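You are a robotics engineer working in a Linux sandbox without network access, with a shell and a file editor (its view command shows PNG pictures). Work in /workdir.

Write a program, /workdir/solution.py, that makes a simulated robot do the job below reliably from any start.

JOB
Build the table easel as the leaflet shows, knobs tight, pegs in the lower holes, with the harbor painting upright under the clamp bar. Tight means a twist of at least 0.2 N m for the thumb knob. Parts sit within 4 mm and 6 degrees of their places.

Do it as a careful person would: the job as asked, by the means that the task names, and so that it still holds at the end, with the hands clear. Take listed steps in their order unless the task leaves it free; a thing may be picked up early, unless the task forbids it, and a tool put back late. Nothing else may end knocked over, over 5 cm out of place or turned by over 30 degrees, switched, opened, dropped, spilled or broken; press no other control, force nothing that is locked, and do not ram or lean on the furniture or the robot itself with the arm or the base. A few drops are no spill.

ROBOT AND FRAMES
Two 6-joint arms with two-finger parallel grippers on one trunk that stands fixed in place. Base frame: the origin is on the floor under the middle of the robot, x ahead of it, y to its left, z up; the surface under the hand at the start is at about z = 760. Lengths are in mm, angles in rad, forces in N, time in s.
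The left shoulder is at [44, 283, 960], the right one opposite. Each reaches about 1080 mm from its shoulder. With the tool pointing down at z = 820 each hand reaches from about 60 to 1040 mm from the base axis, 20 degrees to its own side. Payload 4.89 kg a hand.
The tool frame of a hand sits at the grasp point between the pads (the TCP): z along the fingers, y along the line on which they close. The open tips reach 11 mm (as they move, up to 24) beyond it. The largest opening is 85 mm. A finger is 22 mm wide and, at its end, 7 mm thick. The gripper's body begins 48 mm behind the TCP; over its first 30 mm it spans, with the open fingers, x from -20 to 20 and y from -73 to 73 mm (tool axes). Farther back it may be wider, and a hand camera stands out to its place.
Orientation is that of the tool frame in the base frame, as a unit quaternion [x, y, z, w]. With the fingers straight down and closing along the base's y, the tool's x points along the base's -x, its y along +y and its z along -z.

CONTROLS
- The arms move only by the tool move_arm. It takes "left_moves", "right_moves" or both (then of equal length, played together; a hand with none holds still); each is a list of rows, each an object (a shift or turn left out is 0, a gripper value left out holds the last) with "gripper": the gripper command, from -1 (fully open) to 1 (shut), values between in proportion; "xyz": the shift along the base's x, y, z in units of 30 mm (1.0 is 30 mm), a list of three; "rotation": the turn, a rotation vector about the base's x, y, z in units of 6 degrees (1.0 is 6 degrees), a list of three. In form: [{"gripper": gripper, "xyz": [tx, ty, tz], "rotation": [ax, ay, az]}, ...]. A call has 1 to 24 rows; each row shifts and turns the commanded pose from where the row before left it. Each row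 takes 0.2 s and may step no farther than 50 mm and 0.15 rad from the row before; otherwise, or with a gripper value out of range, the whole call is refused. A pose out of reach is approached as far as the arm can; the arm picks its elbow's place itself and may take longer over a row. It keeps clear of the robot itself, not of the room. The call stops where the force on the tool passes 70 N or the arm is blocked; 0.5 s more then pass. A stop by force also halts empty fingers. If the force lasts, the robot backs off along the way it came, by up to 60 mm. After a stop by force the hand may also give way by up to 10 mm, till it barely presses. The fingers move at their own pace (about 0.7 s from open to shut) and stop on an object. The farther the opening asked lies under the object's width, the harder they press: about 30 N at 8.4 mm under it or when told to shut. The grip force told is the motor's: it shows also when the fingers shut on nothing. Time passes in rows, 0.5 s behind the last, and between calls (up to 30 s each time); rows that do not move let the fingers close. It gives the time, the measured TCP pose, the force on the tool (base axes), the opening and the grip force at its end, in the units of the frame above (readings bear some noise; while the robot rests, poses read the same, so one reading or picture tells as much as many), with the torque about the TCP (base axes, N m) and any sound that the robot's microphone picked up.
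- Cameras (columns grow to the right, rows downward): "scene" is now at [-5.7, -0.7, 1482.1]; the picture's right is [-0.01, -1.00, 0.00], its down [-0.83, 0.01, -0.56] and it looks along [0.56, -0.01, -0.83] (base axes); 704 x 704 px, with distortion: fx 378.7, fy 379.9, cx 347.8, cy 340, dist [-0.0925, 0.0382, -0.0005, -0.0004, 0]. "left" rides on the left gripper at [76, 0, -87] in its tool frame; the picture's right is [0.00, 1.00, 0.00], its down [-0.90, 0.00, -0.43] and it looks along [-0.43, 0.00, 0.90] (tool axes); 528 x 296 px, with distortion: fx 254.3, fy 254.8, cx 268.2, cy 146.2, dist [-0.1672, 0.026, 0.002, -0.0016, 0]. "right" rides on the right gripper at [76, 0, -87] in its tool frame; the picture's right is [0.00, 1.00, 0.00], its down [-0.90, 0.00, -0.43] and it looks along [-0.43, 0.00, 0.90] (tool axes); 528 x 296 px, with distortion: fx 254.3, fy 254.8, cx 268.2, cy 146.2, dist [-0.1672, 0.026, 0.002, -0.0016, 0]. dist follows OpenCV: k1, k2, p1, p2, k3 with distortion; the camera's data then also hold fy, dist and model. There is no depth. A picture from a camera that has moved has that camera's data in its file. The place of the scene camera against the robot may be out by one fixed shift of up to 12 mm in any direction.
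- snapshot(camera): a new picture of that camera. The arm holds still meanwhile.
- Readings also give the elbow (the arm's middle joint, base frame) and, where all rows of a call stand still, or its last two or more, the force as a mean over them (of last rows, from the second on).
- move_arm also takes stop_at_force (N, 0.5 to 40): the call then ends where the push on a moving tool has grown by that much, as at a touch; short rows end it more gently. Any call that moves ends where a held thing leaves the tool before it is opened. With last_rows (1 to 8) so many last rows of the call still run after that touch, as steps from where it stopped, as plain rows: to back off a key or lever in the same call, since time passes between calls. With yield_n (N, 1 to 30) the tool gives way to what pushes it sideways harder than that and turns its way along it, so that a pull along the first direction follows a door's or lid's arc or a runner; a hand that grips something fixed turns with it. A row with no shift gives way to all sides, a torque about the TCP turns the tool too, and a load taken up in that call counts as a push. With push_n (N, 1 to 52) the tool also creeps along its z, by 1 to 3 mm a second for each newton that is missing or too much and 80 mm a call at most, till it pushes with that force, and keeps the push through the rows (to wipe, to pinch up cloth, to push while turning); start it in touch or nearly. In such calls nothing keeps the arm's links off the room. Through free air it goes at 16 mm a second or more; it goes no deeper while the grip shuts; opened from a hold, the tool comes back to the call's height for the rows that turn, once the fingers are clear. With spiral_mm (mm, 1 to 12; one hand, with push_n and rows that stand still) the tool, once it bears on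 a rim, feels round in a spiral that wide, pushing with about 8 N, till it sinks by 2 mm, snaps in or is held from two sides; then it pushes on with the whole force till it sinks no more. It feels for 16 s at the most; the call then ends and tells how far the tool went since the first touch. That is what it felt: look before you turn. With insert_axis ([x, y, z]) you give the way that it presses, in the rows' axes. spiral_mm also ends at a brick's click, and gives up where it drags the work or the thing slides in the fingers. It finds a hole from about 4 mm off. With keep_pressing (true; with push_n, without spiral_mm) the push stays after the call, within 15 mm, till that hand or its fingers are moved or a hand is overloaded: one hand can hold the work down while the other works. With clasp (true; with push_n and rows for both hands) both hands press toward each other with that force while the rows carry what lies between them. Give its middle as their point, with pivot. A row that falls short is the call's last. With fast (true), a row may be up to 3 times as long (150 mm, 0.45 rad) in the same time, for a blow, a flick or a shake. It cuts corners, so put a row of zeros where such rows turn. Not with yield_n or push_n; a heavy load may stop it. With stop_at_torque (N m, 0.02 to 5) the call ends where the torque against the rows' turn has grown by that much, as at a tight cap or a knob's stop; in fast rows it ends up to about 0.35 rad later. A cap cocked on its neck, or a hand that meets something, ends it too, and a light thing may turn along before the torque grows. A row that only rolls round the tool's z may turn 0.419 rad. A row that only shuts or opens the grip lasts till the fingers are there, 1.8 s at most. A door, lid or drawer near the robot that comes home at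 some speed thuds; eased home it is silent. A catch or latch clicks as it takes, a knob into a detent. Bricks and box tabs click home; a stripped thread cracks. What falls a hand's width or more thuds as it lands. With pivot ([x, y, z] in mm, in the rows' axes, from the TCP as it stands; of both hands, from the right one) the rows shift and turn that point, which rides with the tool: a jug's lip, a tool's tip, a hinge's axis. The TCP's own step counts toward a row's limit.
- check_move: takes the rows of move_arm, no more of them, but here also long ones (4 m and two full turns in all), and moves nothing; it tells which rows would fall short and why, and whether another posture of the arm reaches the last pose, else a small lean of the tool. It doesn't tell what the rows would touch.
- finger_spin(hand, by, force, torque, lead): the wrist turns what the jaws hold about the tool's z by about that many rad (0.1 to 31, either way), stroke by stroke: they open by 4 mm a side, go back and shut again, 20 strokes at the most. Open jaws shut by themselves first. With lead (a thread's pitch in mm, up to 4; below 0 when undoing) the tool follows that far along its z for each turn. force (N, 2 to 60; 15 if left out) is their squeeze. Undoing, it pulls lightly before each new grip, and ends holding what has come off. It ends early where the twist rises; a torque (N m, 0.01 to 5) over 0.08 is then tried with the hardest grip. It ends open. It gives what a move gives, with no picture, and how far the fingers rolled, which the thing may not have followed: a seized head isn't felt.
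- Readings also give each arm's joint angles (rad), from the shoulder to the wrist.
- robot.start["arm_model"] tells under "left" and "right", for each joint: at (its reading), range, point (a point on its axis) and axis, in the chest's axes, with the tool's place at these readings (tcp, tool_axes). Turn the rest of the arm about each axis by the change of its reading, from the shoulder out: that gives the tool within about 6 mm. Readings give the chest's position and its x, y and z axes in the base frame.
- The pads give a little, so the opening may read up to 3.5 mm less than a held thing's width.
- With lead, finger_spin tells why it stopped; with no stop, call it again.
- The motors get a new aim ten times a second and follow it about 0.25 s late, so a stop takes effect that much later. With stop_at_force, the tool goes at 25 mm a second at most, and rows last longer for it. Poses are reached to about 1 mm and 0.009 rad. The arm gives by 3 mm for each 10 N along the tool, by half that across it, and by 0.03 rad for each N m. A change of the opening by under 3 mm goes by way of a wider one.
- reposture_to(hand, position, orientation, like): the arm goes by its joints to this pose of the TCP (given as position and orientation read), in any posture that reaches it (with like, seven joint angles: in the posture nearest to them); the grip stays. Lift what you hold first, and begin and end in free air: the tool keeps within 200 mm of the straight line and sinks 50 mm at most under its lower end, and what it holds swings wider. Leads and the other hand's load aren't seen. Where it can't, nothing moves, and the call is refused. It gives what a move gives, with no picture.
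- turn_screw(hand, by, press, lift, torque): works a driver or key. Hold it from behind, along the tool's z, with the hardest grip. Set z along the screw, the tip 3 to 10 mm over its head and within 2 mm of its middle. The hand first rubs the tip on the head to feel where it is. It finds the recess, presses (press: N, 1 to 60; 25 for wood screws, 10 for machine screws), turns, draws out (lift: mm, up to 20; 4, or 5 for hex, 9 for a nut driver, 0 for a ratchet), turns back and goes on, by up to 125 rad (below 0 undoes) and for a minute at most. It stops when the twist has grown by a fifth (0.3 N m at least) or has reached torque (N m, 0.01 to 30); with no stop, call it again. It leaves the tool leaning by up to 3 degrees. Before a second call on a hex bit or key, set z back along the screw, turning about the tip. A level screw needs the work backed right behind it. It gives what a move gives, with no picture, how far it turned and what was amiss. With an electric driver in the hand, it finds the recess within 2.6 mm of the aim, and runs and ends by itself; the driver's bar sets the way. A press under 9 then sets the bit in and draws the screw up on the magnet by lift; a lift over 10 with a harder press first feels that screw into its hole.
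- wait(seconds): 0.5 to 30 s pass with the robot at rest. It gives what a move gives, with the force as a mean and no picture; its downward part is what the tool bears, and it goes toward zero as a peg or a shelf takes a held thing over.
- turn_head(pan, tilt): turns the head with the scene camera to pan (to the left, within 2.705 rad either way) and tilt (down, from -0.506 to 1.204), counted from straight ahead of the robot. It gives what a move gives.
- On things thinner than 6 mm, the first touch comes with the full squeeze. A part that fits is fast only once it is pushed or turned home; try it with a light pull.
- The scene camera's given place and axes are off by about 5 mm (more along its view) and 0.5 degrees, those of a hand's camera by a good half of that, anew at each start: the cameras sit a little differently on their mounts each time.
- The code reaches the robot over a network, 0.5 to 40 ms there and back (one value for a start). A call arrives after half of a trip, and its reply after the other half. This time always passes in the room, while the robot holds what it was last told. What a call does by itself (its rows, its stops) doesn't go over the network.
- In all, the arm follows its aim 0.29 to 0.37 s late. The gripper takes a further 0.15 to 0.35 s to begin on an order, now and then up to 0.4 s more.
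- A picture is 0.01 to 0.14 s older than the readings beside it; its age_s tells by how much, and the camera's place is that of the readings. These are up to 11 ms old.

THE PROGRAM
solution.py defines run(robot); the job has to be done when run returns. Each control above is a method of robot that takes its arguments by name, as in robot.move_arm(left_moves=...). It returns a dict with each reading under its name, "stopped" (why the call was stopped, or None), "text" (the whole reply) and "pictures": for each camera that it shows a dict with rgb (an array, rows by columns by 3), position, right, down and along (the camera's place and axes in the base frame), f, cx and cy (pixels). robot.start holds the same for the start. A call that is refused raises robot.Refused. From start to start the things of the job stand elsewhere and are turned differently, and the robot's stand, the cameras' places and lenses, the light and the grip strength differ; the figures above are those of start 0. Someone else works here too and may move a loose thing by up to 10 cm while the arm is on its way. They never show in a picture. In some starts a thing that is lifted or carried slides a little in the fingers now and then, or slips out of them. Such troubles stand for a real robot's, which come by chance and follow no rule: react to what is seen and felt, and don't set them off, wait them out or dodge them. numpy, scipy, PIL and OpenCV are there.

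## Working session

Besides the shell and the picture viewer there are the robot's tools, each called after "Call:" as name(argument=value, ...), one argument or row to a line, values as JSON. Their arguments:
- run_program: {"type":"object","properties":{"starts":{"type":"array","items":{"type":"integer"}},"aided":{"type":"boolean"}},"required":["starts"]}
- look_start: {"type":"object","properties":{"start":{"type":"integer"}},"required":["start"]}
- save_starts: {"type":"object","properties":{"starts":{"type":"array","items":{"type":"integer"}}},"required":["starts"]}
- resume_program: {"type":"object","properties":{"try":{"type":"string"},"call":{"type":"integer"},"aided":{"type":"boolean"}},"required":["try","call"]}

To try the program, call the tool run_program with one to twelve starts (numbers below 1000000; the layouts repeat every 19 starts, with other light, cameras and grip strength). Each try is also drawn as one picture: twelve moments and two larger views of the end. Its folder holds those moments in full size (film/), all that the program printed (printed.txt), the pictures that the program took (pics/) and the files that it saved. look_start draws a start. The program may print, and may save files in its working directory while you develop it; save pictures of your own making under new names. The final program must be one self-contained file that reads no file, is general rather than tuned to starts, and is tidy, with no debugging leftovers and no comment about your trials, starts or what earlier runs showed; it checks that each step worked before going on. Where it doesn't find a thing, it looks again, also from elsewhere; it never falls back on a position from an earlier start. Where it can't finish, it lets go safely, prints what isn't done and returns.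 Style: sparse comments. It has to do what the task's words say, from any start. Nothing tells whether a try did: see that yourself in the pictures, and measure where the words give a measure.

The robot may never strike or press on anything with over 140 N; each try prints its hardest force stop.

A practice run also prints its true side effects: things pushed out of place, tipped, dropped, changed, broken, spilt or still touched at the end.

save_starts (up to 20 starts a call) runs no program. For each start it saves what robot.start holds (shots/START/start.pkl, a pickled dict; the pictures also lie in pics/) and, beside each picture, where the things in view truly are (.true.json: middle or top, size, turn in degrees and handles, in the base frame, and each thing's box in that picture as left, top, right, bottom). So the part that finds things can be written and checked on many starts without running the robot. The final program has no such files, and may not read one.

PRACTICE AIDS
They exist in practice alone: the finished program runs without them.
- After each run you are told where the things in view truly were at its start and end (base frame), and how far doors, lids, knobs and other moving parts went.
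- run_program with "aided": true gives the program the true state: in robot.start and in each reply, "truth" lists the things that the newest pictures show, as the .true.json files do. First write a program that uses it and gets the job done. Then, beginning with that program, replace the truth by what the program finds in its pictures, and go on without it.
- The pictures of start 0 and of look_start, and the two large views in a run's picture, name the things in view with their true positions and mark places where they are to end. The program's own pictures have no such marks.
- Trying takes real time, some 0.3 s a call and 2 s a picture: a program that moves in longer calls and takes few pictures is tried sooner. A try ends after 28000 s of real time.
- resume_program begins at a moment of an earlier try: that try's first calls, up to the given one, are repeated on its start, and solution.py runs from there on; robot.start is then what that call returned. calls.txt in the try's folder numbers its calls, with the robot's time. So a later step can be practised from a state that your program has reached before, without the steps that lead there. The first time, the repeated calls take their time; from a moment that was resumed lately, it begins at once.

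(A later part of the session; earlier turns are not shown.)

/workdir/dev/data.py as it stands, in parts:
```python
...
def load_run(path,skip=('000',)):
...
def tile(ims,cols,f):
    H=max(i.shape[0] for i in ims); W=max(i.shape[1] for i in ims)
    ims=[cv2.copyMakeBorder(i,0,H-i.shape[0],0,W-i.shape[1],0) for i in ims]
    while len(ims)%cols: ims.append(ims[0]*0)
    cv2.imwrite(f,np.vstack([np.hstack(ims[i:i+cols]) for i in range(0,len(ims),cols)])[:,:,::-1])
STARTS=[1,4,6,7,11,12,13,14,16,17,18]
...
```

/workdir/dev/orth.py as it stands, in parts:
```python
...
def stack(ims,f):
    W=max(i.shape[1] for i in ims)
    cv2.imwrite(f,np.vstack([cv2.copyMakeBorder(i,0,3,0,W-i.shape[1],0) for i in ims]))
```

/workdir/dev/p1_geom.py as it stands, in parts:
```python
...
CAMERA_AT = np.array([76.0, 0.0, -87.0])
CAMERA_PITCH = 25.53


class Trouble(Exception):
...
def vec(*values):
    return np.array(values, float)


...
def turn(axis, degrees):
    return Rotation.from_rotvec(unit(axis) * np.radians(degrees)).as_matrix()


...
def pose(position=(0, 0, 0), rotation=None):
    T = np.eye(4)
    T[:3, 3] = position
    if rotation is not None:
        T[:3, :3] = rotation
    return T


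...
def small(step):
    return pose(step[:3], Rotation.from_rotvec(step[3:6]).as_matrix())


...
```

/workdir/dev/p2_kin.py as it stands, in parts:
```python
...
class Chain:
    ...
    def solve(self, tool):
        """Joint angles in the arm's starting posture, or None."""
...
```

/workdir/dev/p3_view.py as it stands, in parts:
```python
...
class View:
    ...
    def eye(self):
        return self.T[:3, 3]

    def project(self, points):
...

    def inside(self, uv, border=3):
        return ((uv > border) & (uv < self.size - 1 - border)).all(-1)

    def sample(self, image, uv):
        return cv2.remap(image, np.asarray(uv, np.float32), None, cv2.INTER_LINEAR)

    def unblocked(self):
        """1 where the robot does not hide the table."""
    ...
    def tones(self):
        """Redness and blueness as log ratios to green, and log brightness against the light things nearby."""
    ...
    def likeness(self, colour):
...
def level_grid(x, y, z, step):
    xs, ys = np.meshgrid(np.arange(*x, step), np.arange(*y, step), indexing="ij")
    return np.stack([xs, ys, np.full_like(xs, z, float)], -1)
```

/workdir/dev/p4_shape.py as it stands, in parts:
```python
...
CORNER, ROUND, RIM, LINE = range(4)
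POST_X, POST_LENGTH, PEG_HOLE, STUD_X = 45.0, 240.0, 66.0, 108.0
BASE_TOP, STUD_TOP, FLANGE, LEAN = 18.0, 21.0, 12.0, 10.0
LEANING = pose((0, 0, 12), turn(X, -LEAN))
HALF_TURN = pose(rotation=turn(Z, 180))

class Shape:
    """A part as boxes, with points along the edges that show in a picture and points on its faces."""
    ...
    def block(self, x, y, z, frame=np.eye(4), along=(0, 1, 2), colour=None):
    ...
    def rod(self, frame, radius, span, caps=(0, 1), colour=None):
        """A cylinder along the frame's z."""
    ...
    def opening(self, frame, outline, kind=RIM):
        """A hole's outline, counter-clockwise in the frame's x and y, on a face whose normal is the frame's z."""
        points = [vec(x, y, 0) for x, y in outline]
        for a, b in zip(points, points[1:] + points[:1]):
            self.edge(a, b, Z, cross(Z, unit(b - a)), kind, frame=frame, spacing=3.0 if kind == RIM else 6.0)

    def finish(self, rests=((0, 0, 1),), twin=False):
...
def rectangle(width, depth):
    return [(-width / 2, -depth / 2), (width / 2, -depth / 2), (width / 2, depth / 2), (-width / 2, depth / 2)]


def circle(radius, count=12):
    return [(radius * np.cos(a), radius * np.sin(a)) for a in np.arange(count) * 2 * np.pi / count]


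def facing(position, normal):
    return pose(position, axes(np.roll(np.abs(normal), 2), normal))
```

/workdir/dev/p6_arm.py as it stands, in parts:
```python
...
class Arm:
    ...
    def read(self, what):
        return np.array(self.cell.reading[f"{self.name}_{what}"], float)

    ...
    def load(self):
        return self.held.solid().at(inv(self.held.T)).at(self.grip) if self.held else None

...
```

```bash
cd /workdir/dev; cat shapes_par.py cal0.py data.py fake.py dims.py; ls ../runs ../runs/005_start1 ../runs/005_start1/pics; cat ../shots/1/pics/*scene*.true.json | head -c 5000
```

```text
def mortises(shape,frame,z,normal,x=45,size=(23.4,15.4)):
    for side in (-1,1):
        shape.opening(frame@pose((side*x,0,z),np.eye(3) if normal>0 else turn(X,180)),rectangle(*size))
def make_base(p):
    s=Shape('wood',7)
    s.block((-130,130),(p['y0'],p['y0']+170),(-p['t'],0))
    for side in(-1,1): s.rod(pose((side*p['sx'],0,0)),p['sr'],(0,p['sh']),caps=(1,),colour='any')
    arc=[(p['gx']+p['gr']*np.cos(a),p['gr']*np.sin(a)) for a in np.linspace(-np.pi/2,np.pi/2,7)]
    s.opening(pose((0,p['gy'],0)),arc+[(-x,-y) for x,y in arc],LINE)
    return s.finish()
def make_rail(p):
    s=Shape('wood')
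    s.block((-p['L'],p['L']),(p['y0'],p['y1']),(0,p['t']))
    F=pose((0,p['by'],12),turn(X,-p['lean']))
    s.block((-p['bx'],p['bx']),(-15,15),(-2,p['bh']),F)
    mortises(s,F@pose((0,p['my'],0)),p['bh'],1,p['mx'],(p['mw'],p['md']))
    for side in(-1,1): s.opening(pose((side*p['sx'],0,p['t'])),circle(p['r']))
    return s.finish()
def make_post(p):
    s=Shape('wood')
    s.block((-p['w'],p['w']),(-p['d'],p['d']),(3,237),along=(2,))
    s.block((-9,9),(-5,5),(120-p['L'],120+p['L']),along=(0,1))
    for z in(p['h0'],p['h1']):
        for side in(-1,1): s.opening(facing((0,7*side,z),Y*side),circle(p['r']))
    return s.finish()
def make_ledge(p):
    s=Shape('wood')
    s.block((-p['L'],p['L']),(p['y0'],p['y1']),(0,p['t']))
    s.block((-p['L'],p['L']),(p['y0'],p['y0']+p['lw']),(p['t']-1,p['lh']))
    mortises(s,np.eye(4),p['t'],1,p['mx'],(p['mw'],p['md']))
    return s.finish()
def make_clamp(p):
    s=Shape('walnut')
    s.block((-p['L'],p['L']),(p['y0'],p['y1']),(0,p['t']))
    s.block((-p['L'],p['L']),(p['y0'],p['y0']+7),(p['lh'],1))
    mortises(s,np.eye(4),p['t'],1,p['mx'],(p['mw'],p['md']))
    return s.finish()
def make_peg(p):
    s=Shape('walnut'); F=facing((0,0,0),Y)
    s.rod(F,p['R'],(-p['H'],0)); s.rod(F,p['r'],(0,p['h']),caps=(1,))
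    return s.finish()
def make_knob(p):
    s=Shape('black'); s.rod(np.eye(4),p['R'],(p['z0'],p['z1'])); s.rod(np.eye(4),p['r'],(0,p['z0']),caps=(0,))
    return s.finish()
def make_top(p):
    s=Shape('wood'); s.block((-p['L'],p['L']),(-p['w'],p['w']),(0,p['t'])); return s.finish()
import sys,json,glob
sys.path.insert(0,'/workdir/dev')
from p1_geom import *
class V:
    def __init__(s,f):
        d=json.load(open(f[:-4]+'.json')); s.name=f.split('/')[-1][:3]
        s.rgb=cv2.imread(f)[:,:,::-1].copy()
        R=np.column_stack([d['right'],d['down'],d['along']]); R=Rotation.from_matrix(R).as_matrix()
        s.T0=pose(d['position'],R); s.T=s.T0.copy()
        s.K=np.array([[d['f'],0,d['cx']],[0,d['fy'],d['cy']],[0,0,1]]); s.dist=np.array(d['dist'],float)
        s.mask=np.ones(s.rgb.shape[:2],np.uint8)
        cv2.fillPoly(s.mask,[np.array([[0,296],[25,255],[70,235],[115,200],[150,175],[190,175],[190,230],[160,296]]),np.array([[528,296],[515,255],[460,230],[420,200],[395,175],[350,175],[350,235],[375,296]])],0)
    def project(s,P):
        q=apply(inv(s.T),P); z=np.maximum(q[...,2],1e-3); x=q[...,0]/z; y=q[...,1]/z
        r2=np.minimum(x*x+y*y,4); k1,k2,p1,p2,k3=s.dist; f=1+r2*(k1+r2*(k2+r2*k3))
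        u=x*f+2*p1*x*y+p2*(r2+2*x*x); v=y*f+p1*(r2+2*y*y)+2*p2*x*y
        return np.stack([u*s.K[0,0]+s.K[0,2],v*s.K[1,1]+s.K[1,2]],-1)
    def rays(s,uv):
        n=cv2.undistortPointsIter(np.asarray(uv,float).reshape(-1,1,2),s.K,s.dist,None,None,(3,30,1e-9)).reshape(-1,2)
        return np.column_stack([n,np.ones(len(n))])
    def ortho(s,G):
        uv=s.project(G).astype(np.float32)
        return cv2.remap(s.rgb,uv,None,cv2.INTER_CUBIC), cv2.remap(s.mask,uv,None,cv2.INTER_NEAREST)
def grid(x0,x1,y0,y1,z,res=1.):
    xs=np.arange(x1,x0,-res); ys=np.arange(y1,y0,-res)
    return np.stack([*np.meshgrid(xs,ys,indexing='ij'),np.full((len(xs),len(ys)),z)],-1)
def calibrate(vs,iters=3):
    par=np.zeros(9); par[6]=760
    for it in range(iters):
        G=grid(450,950,-700,600,par[6]); O=[]
        for v in vs:
            o,m=v.ortho(G); m[np.linalg.norm(G-v.T[:3,3],axis=-1)>420]=0
            g=cv2.GaussianBlur(o[:,:,1].astype(np.float32),(0,0),0.8)
            O.append((g,cv2.erode(m,np.ones((41,41),np.uint8))))
        M=[]
        for i,j in itertools.combinations(range(len(vs)),2):
            m=O[i][1]&O[j][1]
            if m.sum()<2000: continue
            pts=cv2.goodFeaturesToTrack(O[i][0],60,0.05,14,mask=m,blockSize=9)
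            if pts is None: continue
            A=[];B=[];h=11;s=9 if it==0 else 3
            for c,r in pts.reshape(-1,2).astype(int):
                if min(r,c)<22 or r>G.shape[0]-22 or c>G.shape[1]-22: continue
                res=cv2.matchTemplate(O[j][0][r-h-s:r+h+s+1,c-h-s:c+h+s+1],O[i][0][r-h:r+h+1,c-h:c+h+1],cv2.TM_CCOEFF_NORMED)
                a,b=np.unravel_index(res.argmax(),res.shape)
                if res[a,b]<0.88 or a in(0,2*s) or b in (0,2*s): continue
                q=res[a-1:a+2,b-1:b+2].astype(float)
                g=np.array([q[2,1]-q[0,1],q[1,2]-q[1,0]])/2; xy=(q[2,2]+q[0,0]-q[0,2]-q[2,0])/4
                H=np.array([[q[2,1]+q[0,1]-2*q[1,1],xy],[xy,q[1,2]+q[1,0]-2*q[1,1]]])
                if np.linalg.eigvalsh(H)[1]>-0.02: continue
                d=np.array([a-s,b-s])-np.linalg.solve(H,g)
                A.append(G[r,c]);B.append(G[r,c]-[d[0],d[1],0])
            if len(A)>=3: M.append((i,j,vs[i].rays(vs[i].project(np.array(A))),vs[j].rays(vs[j].project(np.array(B)))))
        def res(p,split=False):
            D=small(p[:6]); out=[]
            def hit(v,r):
                T=v.T0@D; d=r@T[:3,:3].T; return (T[:3,3]+d*((p[6]-T[2,3])/d[:,2])[:,None])[:,:2]
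            for i,j,a,b in M: out.append(hit(vs[i],a)-hit(vs[j],b))
            return out if split else np.concatenate(out).ravel()
        r=least_squares(res,par,loss='cauchy',f_scale=1 if it==0 else .3,x_scale=[1,1,1,.003,.003,.003,1,1,1]); par=r.x
        print(len(r.fun)//2,np.median(np.abs(r.fun)).round(3),par[:3].round(2),np.degrees(par[3:6]).round(3),par[6].round(2))
        for v in vs: v.T=v.T0@small(par[:6])
    return par,M,res(par,True)
if __name__=='__main__':
    fs=sorted(glob.glob('runs/003_start0/pics/*right.png'))[1:]
    vs=[V(f) for f in fs]
    par,M,R=calibrate(vs); np.save('dev/cal003.npy',par)
    print(' '.join('%d-%d:%s'%(m[0],m[1],np.median(r,0).round(1)) for m,r in zip(M,R) if len(r)>20))
    for sub in ([0,1,3],[0,2,4,5],[0,1,2,3,4,5],[16,17,18,19,20,21]):
        vs=[V(fs[i]) for i in sub]; print(sub); calibrate(vs,2)
import sys,json,glob,pickle,time,os
G={}
src=''.join(open(f).read() for f in sorted(glob.glob('/workdir/dev/p[0-9]_*.py')))
exec(compile(src,'all','exec'),globals())
def picture(f):
    d=json.load(open(f[:-4]+'.json')); d['rgb']=cv2.imread(f)[:,:,::-1].copy(); return d
def load_run(path,skip=('000',)):
    cams={c:Camera() for c in ('left','right','scene')}; vs=[]
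    for f in sorted(glob.glob(path+'/pics/*.png')):
        n,c=f.split('/')[-1][:-4].split('_')
        if n in skip: continue
        v=View(picture(f),cams[c],Boxes()); v.name=n; v.cam=c
        if c!='scene': v.blockers=(pads(85)+linkage(85)).at(v.given@inv(MOUNT)).grown(1.5)
        vs.append(v)
    return cams,vs
def truth(s):
    out={}
    for c in ['scene','left','right']:
        for t in json.load(open(f'/workdir/shots/{s%19}/pics/000_{c}.true.json'))['things']: out[(t['name'],tuple(t['centre']))]=t
    return list(out.values())
def bright(im): return np.clip(255*(im/255.)**0.8*1.15,0,255).astype(np.uint8)
def tile(ims,cols,f):
    H=max(i.shape[0] for i in ims); W=max(i.shape[1] for i in ims)
    ims=[cv2.copyMakeBorder(i,0,H-i.shape[0],0,W-i.shape[1],0) for i in ims]
    while len(ims)%cols: ims.append(ims[0]*0)
    cv2.imwrite(f,np.vstack([np.hstack(ims[i:i+cols]) for i in range(0,len(ims),cols)])[:,:,::-1])
STARTS=[1,4,6,7,11,12,13,14,16,17,18]
def overlay(v,items,blockers=Boxes(),sc=4,pad=25,crop=True):
    im=cv2.resize(bright(v.rgb),None,fx=sc,fy=sc,interpolation=cv2.INTER_CUBIC); U=[]
    for shape,T in items:
        e=edge_evidence(shape,T,v,blockers,2.5)
        if e is None: continue
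        uv=(v.project(apply(T,e[5]))+.5)*sc-.5; U.append(uv)
        m=(e[2]*np.exp(-.5*e[1]**2)).max(1)
        for p,k in zip(uv,m): cv2.circle(im,tuple(np.round(p*16).astype(int)),max(12,int(4.5*sc)),(0,255,0) if k>.4 else (255,0,255),-1,cv2.LINE_AA,4)
    if U and crop:
        U=np.vstack(U); a=np.maximum(U.min(0)-pad,0).astype(int); b=(U.max(0)+pad).astype(int); im=im[a[1]:b[1],a[0]:b[0]]
    return np.ascontiguousarray(im[::-1,::-1])
import pickle,numpy as np,sys,copy
from scipy.spatial.transform import Rotation
class Fake:
    class Refused(Exception): pass
    def __init__(s,n,ns):
        s.start=pickle.load(open(f'/workdir/shots/{n}/start.pkl','rb')); s.r=dict(s.start); s.ns=ns; s.rows=0
        s.ch={h:ns['Chain'](s.start['arm_model'][h],np.array(s.start['chest position'])) for h in('left','right')}
    def move_arm(s,left_moves=None,right_moves=None,**k):
        s.r=dict(s.r)
        for h,rows in(('left',left_moves),('right',right_moves)):
            for row in rows or []:
                s.rows+=1
                d=np.array(row.get('xyz',[0,0,0]))*30; w=np.radians(np.array(row.get('rotation',[0,0,0]))*6)
                assert np.linalg.norm(d)<=50 and np.linalg.norm(w)<=.15
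                p=np.array(s.r[h+'_position'])+d; R=Rotation.from_rotvec(w)*Rotation.from_quat(s.r[h+'_orientation'])
                s.r[h+'_position']=p; s.r[h+'_orientation']=R.as_quat()
                q=s.ch[h].solve(s.ns['pose'](p,R.as_matrix())); s.r[h+'_joint angles']=np.insert(q,2,0)
                if 'gripper' in row: s.r[h+'_width']=max(0,42.5-43.2*row['gripper'])
        return s.r
    def __getattr__(s,n): return lambda **k: s.r
if __name__=='__main__':
    ns={}; exec(open('/workdir/solution.py').read(),ns); f=Fake(int(sys.argv[1]),ns); ns['run'](f); print(f.rows)
import sys; sys.path.insert(0,'/workdir/dev')
from data import *
exec(open('/workdir/dev/shapes_par.py').read())
np.set_printoptions(precision=2,suppress=True,linewidth=200)
cams,vs=load_run('runs/003_start0'); cams['right'].correction=small(np.load('dev/cal003.npy')[:6])
V={v.name:v for v in vs}
Rz=lambda a:turn(Z,a)
lie=Rz(-92)@np.column_stack([-Y,-Z,X])
jobs={
'base':(make_base,dict(y0=-85,t=18,sx=108,sr=3,sh=21,gx=88,gr=11,gy=-58),pose((660,-2,778),Rz(-81)),['083','087','092','054','073','111','097']),
'rail':(make_rail,dict(L=124,y0=-20,y1=20,t=12,by=-1,lean=10,bx=66,bh=41,my=0,mx=45,mw=23,md=15,sx=108,r=3.6),pose((751.5,318,768),Rz(-92)),['111','115','120','125','102','106']),
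'post':(make_post,dict(w=11,d=7,L=120,h0=66,h1=88,r=4.2),pose((572,324,783),lie)@pose((0,0,-120)),['111','115','120','125','102','106']),
'ledge':(make_ledge,dict(L=95,y0=-30,y1=15,t=16,lw=8,lh=23,mx=45,mw=23.4,md=15.4),pose((692.5,320,776),Rz(-92)),['111','115','120','125','102','106']),
'clamp':(make_clamp,dict(L=72,y0=-26,y1=15,t=14,lh=-6,mx=45,mw=23.4,md=15.4),pose((647.5,-250,776),Rz(-90)),['054','059','064','069','073','078','007','030']),
'peg':(make_peg,dict(R=7.5,H=18,r=4,h=24),pose((618,-364,775.5),Rz(-90)),['035','040','045','050','054']),
'knob':(make_knob,dict(R=13,z0=10,z1=21,r=8),pose((644,-480,760)),['035','045','050','007','012','016','030']),
'top':(make_top,dict(L=68,w=14,t=22),pose((583,-250,776),Rz(-90)),['054','059','064','069','050','078','007','030']),
}
ims=[]
for n in sys.argv[1:] or jobs:
    make,p,T,names=jobs[n]; views=[V[k] for k in names]; p={k:float(x) for k,x in p.items()}
    for it in range(5):
        s=make(p); T=Fit(s,T,views,reaches=(5,3) if it==0 else (2.5,),spread=(5,5,5,3,3,.01 if n=='knob' else 3)).T
        # numeric derivative of each sample with respect to the dimensions
        from scipy.spatial import cKDTree
        A=[];B=[];W=[]
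        alts=[make({**p,k:p[k]+.01}) for k in p]
        for v in views:
            e=edge_evidence(s,T,v,Boxes(),4)
            if e is None: continue
            lev,at,st,role,ln,P=e
            J=[((a.points[cKDTree(a.points).query(P)[1]]-P)/.01) for a in alts]
            J=np.column_stack([(np.where(np.abs(j).max(1,keepdims=True)<5,j,0)*lev[:,:3]).sum(1) for j in J])
            near=st*np.exp(-.5*(at/(2 if it<2 else 1))**2); tot=near.sum(1)+1e-9
            A.append(np.hstack([lev,J])); B.append((near*at).sum(1)/tot); W.append(tot/(tot+.2))
        A=np.vstack(A);B=np.concatenate(B);W=np.concatenate(W)
        x=np.linalg.solve(A.T@(A*W[:,None])+np.diag([.3]*3+[100]*3+[.5]*len(p)),A.T@(W*B))
        T=T@pose(s.middle)@small(x[:6])@pose(-s.middle)
        for k,d in zip(p,x[6:]): p[k]+=d
    s=make(p); f=Fit(s,T,views,reaches=(2.5,))
    print(n,{k:round(float(x),2) for k,x in p.items()},f.T[:3,3],f.T[2,:3]*57.3,round(heading(f.T[:3,0]),2),round(f.support,2))
    for v in views[:2]:
        im=overlay(v,[(s,f.T)],sc=8 if n in('peg','knob') else 3); k=min(1,600/max(im.shape[:2])); ims.append(cv2.resize(im,None,fx=k,fy=k,interpolation=cv2.INTER_AREA))
tile(ims,4 if len(ims)>4 else 2,'pics/m.png')
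../runs:
002_start0
003_start0
004_start0
005_start1
005_start11
005_start12
005_start13
005_start14
005_start16
005_start17
005_start18
005_start4
005_start6
005_start7

../runs/005_start1:
calls.txt
film
film.png
pics
printed.txt
solution.py

../runs/005_start1/pics:
000_left.json
000_left.png
000_right.json
000_right.png
000_scene.json
000_scene.png
005_scene.json
005_scene.png
009_right.json
009_right.png
012_right.json
012_right.png
016_right.json
016_right.png
021_right.json
021_right.png
026_right.json
026_right.png
030_right.json
030_right.png
035_left.json
035_left.png
039_left.json
039_left.png
043_left.json
043_left.png
048_left.json
048_left.png
053_left.json
053_left.png
057_left.json
057_left.png
{"time_s": 0.0, "things": [{"name": "easel base", "centre": [714.0, 34.0, 779.0], "size": [260.0, 170.0, 39.0], "yaw": 177.0, "tilt": 0, "foot_top_z": [760.0, 799.0], "box": [285, 299, 361, 380]}, {"name": "socket rail", "centre": [815.0, 341.0, 796.0], "size": [248.0, 41.0, 55.0], "yaw": -90.0, "tilt": 0, "foot_top_z": [768.0, 823.0], "box": [164, 293, 258, 319]}, {"name": "easel post", "centre": [594.0, 268.0, 771.0], "size": [240.0, 22.0, 14.0], "yaw": 93.0, "tilt": 23, "foot_top_z": [760.0, 781.0], "box": [171, 367, 276, 384]}, {"name": "stop peg", "centre": [671.0, -314.0, 775.0], "size": [15.0, 15.0, 42.0], "yaw": -90.0, "tilt": 90, "foot_top_z": [767.0, 784.0], "box": [465, 338, 473, 353]}, {"name": "easel post", "centre": [688.0, 341.0, 783.0], "size": [240.0, 22.0, 14.0], "yaw": -90.0, "tilt": 0, "foot_top_z": [776.0, 790.0], "box": [152, 336, 250, 349]}, {"name": "stop peg", "centre": [671.0, -364.0, 775.0], "size": [15.0, 15.0, 42.0], "yaw": -90.0, "tilt": 90, "foot_top_z": [767.0, 784.0], "box": [485, 337, 494, 352]}, {"name": "easel ledge", "centre": [748.0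, 341.0, 787.0], "size": [190.0, 45.0, 23.0], "yaw": -90.0, "tilt": 0, "foot_top_z": [776.0, 799.0], "box": [165, 316, 245, 335]}, {"name": "harbor painting", "centre": [786.0, -200.0, 782.0], "size": [152.0, 102.0, 4.0], "yaw": -90.0, "tilt": 0, "foot_top_z": [780.0, 784.0], "box": [386, 298, 449, 327]}, {"name": "clamp bar", "centre": [692.0, -200.0, 780.0], "size": [144.0, 41.0, 20.0], "yaw": -90.0, "tilt": 0, "foot_top_z": [770.0, 790.0], "box": [392, 329, 452, 348]}, {"name": "top rail", "centre": [633.0, -200.0, 787.0], "size": [136.0, 28.0, 22.0], "yaw": -90.0, "tilt": 0, "foot_top_z": [776.0, 798.0], "box": [396, 346, 456, 362]}, {"name": "thumb knob", "centre": [615.0, -442.0, 770.0], "size": [27.0, 27.0, 21.0], "yaw": -152.0, "tilt": 0, "foot_top_z": [760.0, 781.0], "box": [520, 356, 533, 368]}, {"name": "thumb knob", "centre": [773.0, -314.0, 778.0], "size": [27.0, 27.0, 21.0], "yaw": 6.0, "tilt": 0, "foot_top_z": [768.0, 789.0], "box": [454, 310, 465, 321]}, {"name": "easel knob board", "centre": [728.0, -250.0, 770.0], "size": [280.0, 235.0, 20.0], "yaw": -90.0, "tilt": 0, "foot_top_z": [760.0, 780.0], "box": [380, 300, 505, 369]}, {"name": "easel post board", "centre": [726.0, 341.0, 768.0], "size": [280.0, 235.0, 16.0], "yaw": -90.0, "tilt": 0, "foot_top_z": [760.0, 776.0], "box": [138, 306, 266, 375]}, {"name": "watercolour set lid", "centre": [984.0, -325.0, 779.0], "handles": [[949.0, -328.0, 777.0]], "moves": "turns", "axis": [-0.07, 1.0, 0.0], "pivot": [1019.0, -323.0, 774.0], "now": -0.0, "shut_open": [0.0, 184.0], "box": [423, 260, 473, 277]}, {"name": "empty half pan", "centre": [945.0, -435.0, 767.0], "size": [16.0, 19.0, 10.0], "yaw": -108.0, "tilt": 0, "foot_top_z": [762.0, 772.0], "box": [483, 275, 489, 282]}]}
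```

View /workdir/start0/pics/000_scene.png

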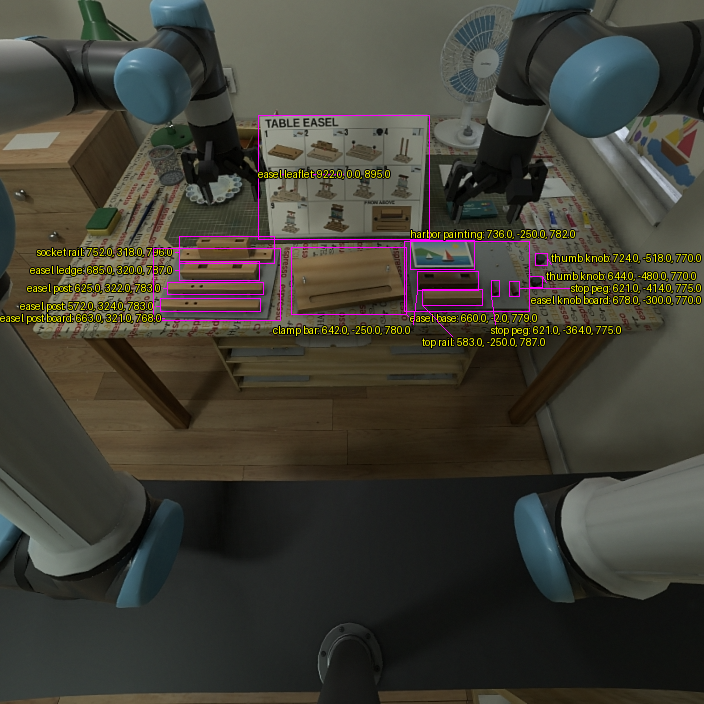

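```bash
cd /workdir; cat dev/mont.py; python dev/mont.py pics/m.png 3 1 flip $(ls runs/005_start16/pics/*right.png | tail -6) $(ls runs/005_start16/pics/*left.png | tail -6)
```

```text
import cv2,sys,numpy as np
# mont.py out cols scale [flip] files...
out=sys.argv[1]; cols=int(sys.argv[2]); sc=float(sys.argv[3]); fs=sys.argv[4:]
flip=False
if fs[0]=='flip': flip=True; fs=fs[1:]
ims=[]
for f in fs:
    im=cv2.imread(f)
    if flip: im=im[::-1,::-1]
    im=np.clip(255*(im/255.)**0.8*1.15,0,255).astype(np.uint8)
    im=cv2.resize(im,None,fx=sc,fy=sc,interpolation=cv2.INTER_CUBIC)
    cv2.putText(im,f.split('/')[-1],(4,14),0,0.5,(0,255,255),1)
    ims.append(im)
H=max(i.shape[0] for i in ims); W=max(i.shape[1] for i in ims)
ims=[cv2.copyMakeBorder(i,0,H-i.shape[0],0,W-i.shape[1],0) for i in ims]
while len(ims)%cols: ims.append(ims[0]*0)
cv2.imwrite(out,np.vstack([np.hstack(ims[i:i+cols]) for i in range(0,len(ims),cols)]))
```

View /workdir/pics/m.png

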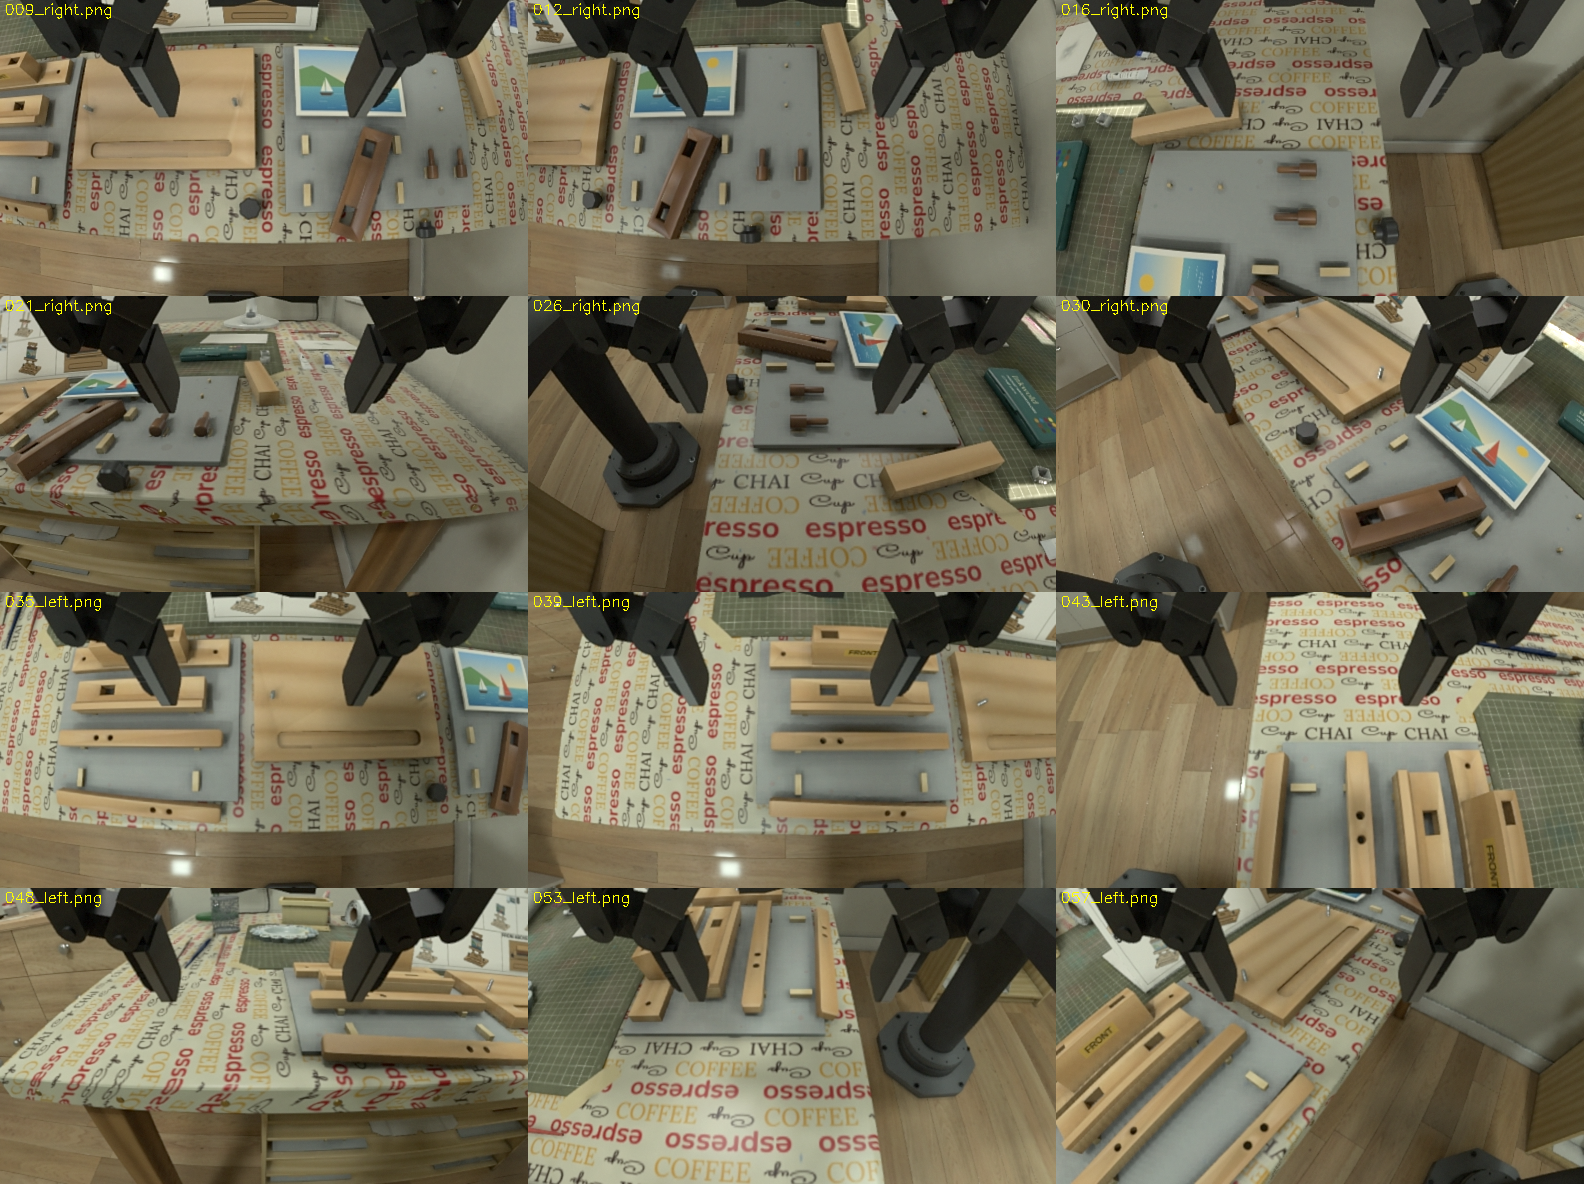

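```bash
cd /workdir/dev; python - <<'E'
s=open('p4_shape.py').read()
s=s.replace('''POST_X, POST_LENGTH, PEG_HOLE, STUD_X = 45.0, 240.0, 66.0, 108.0
BASE_TOP, STUD_TOP, FLANGE, LEAN = 18.0, 21.0, 12.0, 10.0
LEANING = pose((0, 0, 12), turn(X, -LEAN))
''','''POST_X, POST_LENGTH, PEG_HOLE, STUD_X = 45.0, 240.0, 66.0, 105.0
BASE_HEIGHT, STUD_HEIGHT, FLANGE, SOCKET_DEPTH = 20.0, 19.0, 12.0, 32.0
MOUTH = pose((0, 6.6, 52.0), turn(X, -12))
''')
s+='''

def mortises(shape, frame, size):
    for side in (-1, 1):
        shape.opening(frame @ pose((side * POST_X, 0, 0)), rectangle(*size))


def make_base():
    shape = Shape("wood", 7)
    shape.block((-130, 130), (-85, 85), (-BASE_HEIGHT, 0))
    for side in (-1, 1):
        shape.rod(pose((side * STUD_X, 0, 0)), 2.9, (0, STUD_HEIGHT), caps=(1,), colour="any")
    arc = [(90 + 11.3 * np.cos(a), 11.3 * np.sin(a)) for a in np.linspace(-np.pi / 2, np.pi / 2, 7)]
    shape.opening(pose((0, -58, 0)), arc + [(-x, -y) for x, y in arc], LINE)
    return shape.finish()


def make_rail():
    shape = Shape("wood")
    shape.block((-124, 124), (-20, 20), (0, FLANGE))
    shape.block((-66, 66), (-15, 15), (-43, 0), MOUTH)
    mortises(shape, MOUTH, (23.0, 15.0))
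    for side in (-1, 1):
        shape.opening(pose((side * STUD_X, 0, FLANGE)), circle(3.4))
    return shape.finish(rests=[Z, Y, -Y])


def make_post():
    shape = Shape("wood")
    shape.block((-11, 11), (-7, 7), (2.5, POST_LENGTH - 2.5), along=(2,))
    shape.block((-9.3, 9.3), (-5.3, 5.3), (0, POST_LENGTH), along=(0, 1))
    for height, side in itertools.product((PEG_HOLE, PEG_HOLE + 22), (-1, 1)):
        shape.opening(facing((0, 7 * side, height), Y * side), circle(4.15))
    return shape.finish(rests=[-Y, X], twin=True)


def make_ledge():
    shape = Shape("wood")
    shape.block((-95, 95), (-29.5, 15.5), (0, 15.5))
    shape.block((-95, 95), (-29.5, -21), (14.5, 23))
    mortises(shape, pose((0, 0, 15.5)), (23.5, 15.2))
    mortises(shape, pose(rotation=turn(X, 180)), (23.5, 15.2))
    return shape.finish(rests=[Z, -Z, Y])


def make_clamp():
    shape = Shape("walnut")
    shape.block((-72, 72), (-25.5, 15.3), (0, 14))
    shape.block((-72, 72), (-25.5, -18.5), (-6, 1))
    mortises(shape, pose((0, 0, 14)), (23.5, 15.2))
    mortises(shape, pose(rotation=turn(X, 180)), (23.5, 15.2))
    return shape.finish(rests=[Z, -Z, Y])


def make_top():
    shape = Shape("wood")
    shape.block((-68, 68), (-14, 14), (0, 22))
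    mortises(shape, pose(rotation=turn(X, 180)), (23.0, 15.0))
    return shape.finish(rests=[Z, Y, -Z], twin=True)


def make_peg():
    shape, frame = Shape("walnut"), facing((0, 0, 0), Y)
    shape.rod(frame, 7.5, (-18, 0))
    shape.rod(frame, 3.85, (0, 24), caps=(1,))
    return shape.finish(rests=[Z, Y])


def make_knob():
    shape = Shape("black")
    shape.rod(np.eye(4), 13.0, (8, 21))
    shape.rod(np.eye(4), 8.5, (0, 8), caps=(0,))
    return shape.finish(rests=[Z, -Z, Y])


def make_painting():
    shape = Shape("white")
    shape.block((-76, 76), (-51, 51), (0, 4))
    shape.opening(pose((0, 0, 4)), rectangle(142, 92), LINE)
    return shape.finish()


def make_board():
    shape = Shape("grey", 8)
    shape.block((-140, 140), (-117.5, 117.5), (0, 8))
    return shape.finish(twin=True)


BASE, RAIL, POST, LEDGE, CLAMP, TOP = make_base(), make_rail(), make_post(), make_ledge(), make_clamp(), make_top()
PEG, KNOB, PAINTING, BOARD = make_peg(), make_knob(), make_painting(), make_board()
'''
open('p4_shape.py','w').write(s)

s=open('p3_view.py').read()
s=s.replace('''    def inside(self''','''    def on_level(self, rays, height, T=None):
        T = self.T if T is None else T
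        rays = rays @ T[:3, :3].T
        return T[:3, 3] + rays * ((height - T[2, 3]) / rays[:, 2:])

    def inside(self''')
s+='''

def learn_cloth(views):
    """Takes the white between the tablecloth's red letters as the camera's colour reference."""
    samples = []
    for view in views:
        red, blue, light = view.tones()
        letters = view.likeness("print") * view.unblocked()
        between = (cv2.blur(letters, (25, 25)) > 0.08) & (cv2.dilate(letters, np.ones((5, 5))) < 0.05) & (light > -0.08)
        samples.append(np.column_stack([red[between], blue[between]]))
    samples = np.vstack(samples)
    if len(samples) > 300:
        views[0].camera.cloth = vec(np.percentile(samples[:, 0], 35), np.percentile(samples[:, 1], 60))


def cloth_marks(view):
    cloth = (cv2.blur(view.likeness("white"), (21, 21)) > 0.3) & (cv2.blur(view.likeness("print"), (61, 61)) > 0.01)
    corners = cv2.goodFeaturesToTrack(view.rgb[..., 1], 70, 0.05, 13, mask=cloth.astype(np.uint8), blockSize=9)
    marks = view.on_level(view.rays(corners), TABLE) if corners is not None else np.zeros((0, 3))
    return marks[np.linalg.norm(marks - view.eye, axis=1) < 430]


def peak(scores):
    """Where a table of correlations has a clear top, counted from its middle; else None."""
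    a, b = np.unravel_index(scores.argmax(), scores.shape)
    if scores[a, b] < 0.85 or not (0 < a < len(scores) - 1 and 0 < b < len(scores) - 1):
        return None
    q = scores[a - 1:a + 2, b - 1:b + 2].astype(float)
    mixed = (q[2, 2] + q[0, 0] - q[0, 2] - q[2, 0]) / 4
    curvature = np.array([[q[2, 1] + q[0, 1] - 2 * q[1, 1], mixed], [mixed, q[1, 2] + q[1, 0] - 2 * q[1, 1]]])
    if np.linalg.eigvalsh(curvature)[1] > -0.012:
        return None
    return vec(a, b) - len(scores) // 2 - np.linalg.solve(curvature, vec(q[2, 1] - q[0, 1], q[1, 2] - q[1, 0]) / 2)


def shared_marks(first, second, marks, search):
    """The rays along which two views see the same bits of print."""
    patch = level_grid((-11 - search, 12 + search), (-11 - search, 12 + search), 0, 1.0)
    here, there = [], []
    for mark in marks[second.inside(second.project(marks), 12) & (np.linalg.norm(marks - second.eye, axis=1) < 430)]:
        spots = first.project(mark + patch[search:-search, search:-search]), second.project(mark + patch)
        if min(view.sample(view.unblocked(), uv).min() for view, uv in zip((first, second), spots)) < 1:
            continue
        a, b = (cv2.GaussianBlur(view.sample(view.rgb[..., 1], uv), (0, 0), 0.8)
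                for view, uv in zip((first, second), spots))
        offset = peak(cv2.matchTemplate(b, a, cv2.TM_CCOEFF_NORMED))
        if offset is not None:
            here.append(mark)
            there.append(mark + vec(*offset, 0))
    if len(here) >= 3:
        return first, first.rays(first.project(here)), second, second.rays(second.project(there))
    return None


def calibrate(views):
    """Finds the camera's mounting error that makes all views agree on the tablecloth; tells whether they do."""
    doubt, found = np.r_[[2.0] * 3, np.radians([0.3] * 3), 1.0], np.zeros(7)
    for search, tolerance in ((10, 1.0), (4, 0.3)):
        marks = {view: cloth_marks(view) for view in views}
        pairs = [shared_marks(a, b, marks[a], search) for a, b in itertools.permutations(views, 2)]
        pairs = [pair for pair in pairs if pair]
        if len(pairs) < 4:
            return False

        def misses(error):
            D, height = small(error), TABLE + error[6]
            return np.concatenate([(a.on_level(u, height, a.given @ D) - b.on_level(v, height, b.given @ D))[:, :2]
                                   * min(1.0, np.sqrt(12 / len(u))) for a, u, b, v in pairs]).ravel()

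        def costs(error):
            miss = misses(error) / tolerance
            return np.r_[0.5 * np.sign(miss) * np.sqrt(np.log1p(miss ** 2)), error / doubt]

        found = least_squares(costs, found, x_scale=doubt).x
        views[0].camera.correction = small(found)
    views[0].camera.debug = found, len(misses(found)) // 2, len(pairs), np.median(np.abs(misses(found)))
    return np.median(np.abs(misses(found))) < 0.5
'''
open('p3_view.py','w').write(s)
s=open('p1_geom.py').read()
s=s.replace("CAMERA_PITCH = 25.53\n","CAMERA_PITCH = 25.53\nTABLE = 760.0\n")
open('p1_geom.py','w').write(s)
E
cd /workdir; cat > dev/t_cal.py <<'E'
import sys; sys.path.insert(0,'/workdir/dev')
from data import *
np.set_printoptions(precision=2,suppress=True,linewidth=200)
out={}
for s in STARTS:
    cams,vs=load_run(f'runs/005_start{s}')
    for c in('right','left'):
        t=time.time(); w=[v for v in vs if v.cam==c]; learn_cloth(w); ok=calibrate(w); f,n,m,r=cams[c].debug
        print(s,c,ok,cams[c].cloth,f[:3],np.degrees(f[3:6]),f[6].round(2),n,m,r.round(2),round(time.time()-t,1))
        out[s,c]=cams[c].cloth,cams[c].correction
pickle.dump(out,open('dev/cal005.pkl','wb'))
E
python dev/t_cal.py
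```

```text
1 right True [-0.01 -0.15] [-1.65  0.5   5.92] [-0.53  0.31 -0.4 ] -0.22 511 24 0.11 4.3
1 left True [-0.03 -0.13] [1.14 0.56 0.13] [-0.07  0.36 -0.14] -0.24 295 18 0.09 3.3
4 right True [-0.02 -0.19] [-0.09  2.54 -1.97] [-0.17 -0.04  0.02] -0.68 471 22 0.1 4.2
4 left True [-0.03 -0.13] [-1.17  1.48  7.65] [ 0.18 -0.09 -0.06] -0.75 305 19 0.16 3.0
6 right True [-0.01 -0.19] [-0.67 -0.56 -7.18] [-0.13  0.18  0.15] -0.01 483 21 0.1 3.8
6 left True [-0.05 -0.15] [ 2.26  2.63 -4.43] [0.25 0.08 0.11] -0.62 227 16 0.11 2.4
7 right True [-0.01 -0.19] [-0.79 -2.45  0.11] [ 0.01  0.3  -0.32] -0.71 498 25 0.1 3.9
7 left True [-0.01 -0.19] [-0.74  1.06 -0.71] [-0.34 -0.15  0.03] -1.54 334 19 0.1 3.2
11 right True [-0.02 -0.15] [1.17 3.55 1.32] [0.11 0.03 0.33] -0.15 410 19 0.07 3.3
11 left True [ 0.03 -0.17] [-4.07 -0.85 -1.84] [ 0.31 -0.03 -0.07] -0.6 353 18 0.12 3.1
12 right True [ 0.01 -0.19] [ 3.66 -1.88  2.82] [-0.05  0.14 -0.13] 0.01 314 17 0.1 3.3
12 left True [ 0.02 -0.17] [ 2.2   3.35 -6.1 ] [0.21 0.23 0.1 ] -0.55 452 23 0.13 3.7
13 right True [-0.   -0.16] [ 2.4  -0.12  6.29] [-0.13 -0.01 -0.08] -0.17 566 24 0.08 4.0
13 left True [-0.02 -0.18] [5.03 0.75 9.01] [ 0.15  0.07 -0.16] -0.86 270 20 0.12 2.7
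14 right True [-0.02 -0.19] [-0.51 -1.64 -0.07] [ 0.07  0.01 -0.33] -0.12 526 21 0.07 3.8
14 left True [-0.05 -0.15] [ 0.93  2.29 -0.28] [-0.22 -0.32  0.04] -0.62 330 25 0.11 2.9
16 right True [ 0.01 -0.21] [ 0.94  2.84 -4.38] [-0.26  0.23 -0.13] -0.47 374 20 0.08 3.1
16 left True [-0.01 -0.19] [ 0.63 -0.02 -6.42] [-0.48  0.17  0.04] -1.49 363 15 0.1 3.1
17 right True [-0.01 -0.15] [-2.48  1.7   1.71] [ 0.08 -0.22 -0.04] -0.29 415 17 0.1 3.6
17 left True [-0.01 -0.14] [ 0.75 -3.06  7.52] [-0.1  -0.27 -0.1 ] -0.79 337 19 0.1 3.0
18 right True [ 0.   -0.14] [-0.69  1.53  1.53] [-0.05  0.02 -0.26] 0.12 252 17 0.09 2.5
18 left True [-0.05 -0.08] [ 2.99  1.31 -1.21] [-0.09 -0.08  0.01] -0.82 454 14 0.1 3.0
```

```bash
cd /workdir; sed -i 's/np.r_\[\[2.0\] \* 3, np.radians(\[0.3\] \* 3), 1.0\]/np.r_[2.5, 2.5, 5.0, np.radians([0.3] * 3), 1.0]/' dev/p3_view.py; python dev/t_cal.py | head -4
cat >> dev/data.py <<'E'
def load_cal(s):
    cams,vs=load_run(f'/workdir/runs/005_start{s}'); cal=pickle.load(open('/workdir/dev/cal005.pkl','rb'))
    for c in('left','right'): cams[c].cloth,cams[c].correction=cal[s,c]
    return cams,[v for v in vs if v.cam!='scene'],[v for v in vs if v.cam=='scene'][0]
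np.set_printoptions(precision=2,suppress=True,linewidth=200)
E
cat > dev/t_map.py <<'E'
import sys; sys.path.insert(0,'/workdir/dev')
from data import *
ims=[]
for s in map(int,sys.argv[1:]):
    cams,vs,sc=load_cal(s)
    g=level_grid((420,920),(-650,650),778,2.0)
    o=[]
    W=[];U=[]
    for v in vs:
        uv=v.project(g); d=np.linalg.norm(g-v.eye,axis=-1); W.append(v.sample(v.unblocked(),uv)*(250/d)**2); U.append(uv)
    W=np.array(W)
    for c in('wood','walnut','black'):
        L=np.array([v.sample(v.likeness(c),uv) for v,uv in zip(vs,U)])
        o.append(((L*W).sum(0)/(W.sum(0)+.1))**2)
    ims.append((np.stack(o,-1)[::-1,::-1]*255).astype(np.uint8))
tile(ims,2,'pics/m.png')
E
python dev/t_map.py 1 4 6 7 11 12 13 14 16 17
```

```text
1 right True [-0.01 -0.15] [-1.65  0.47  5.97] [-0.53  0.31 -0.4 ] -0.24 513 24 0.11 3.5
1 left True [-0.03 -0.13] [1.15 0.56 0.13] [-0.07  0.35 -0.14] -0.24 295 18 0.09 2.6
4 right True [-0.02 -0.19] [-0.1   2.57 -2.01] [-0.17 -0.04  0.02] -0.65 472 22 0.1 3.6
4 left True [-0.03 -0.13] [-1.04  1.52  7.89] [ 0.19 -0.11 -0.06] -0.79 304 19 0.17 2.8
```

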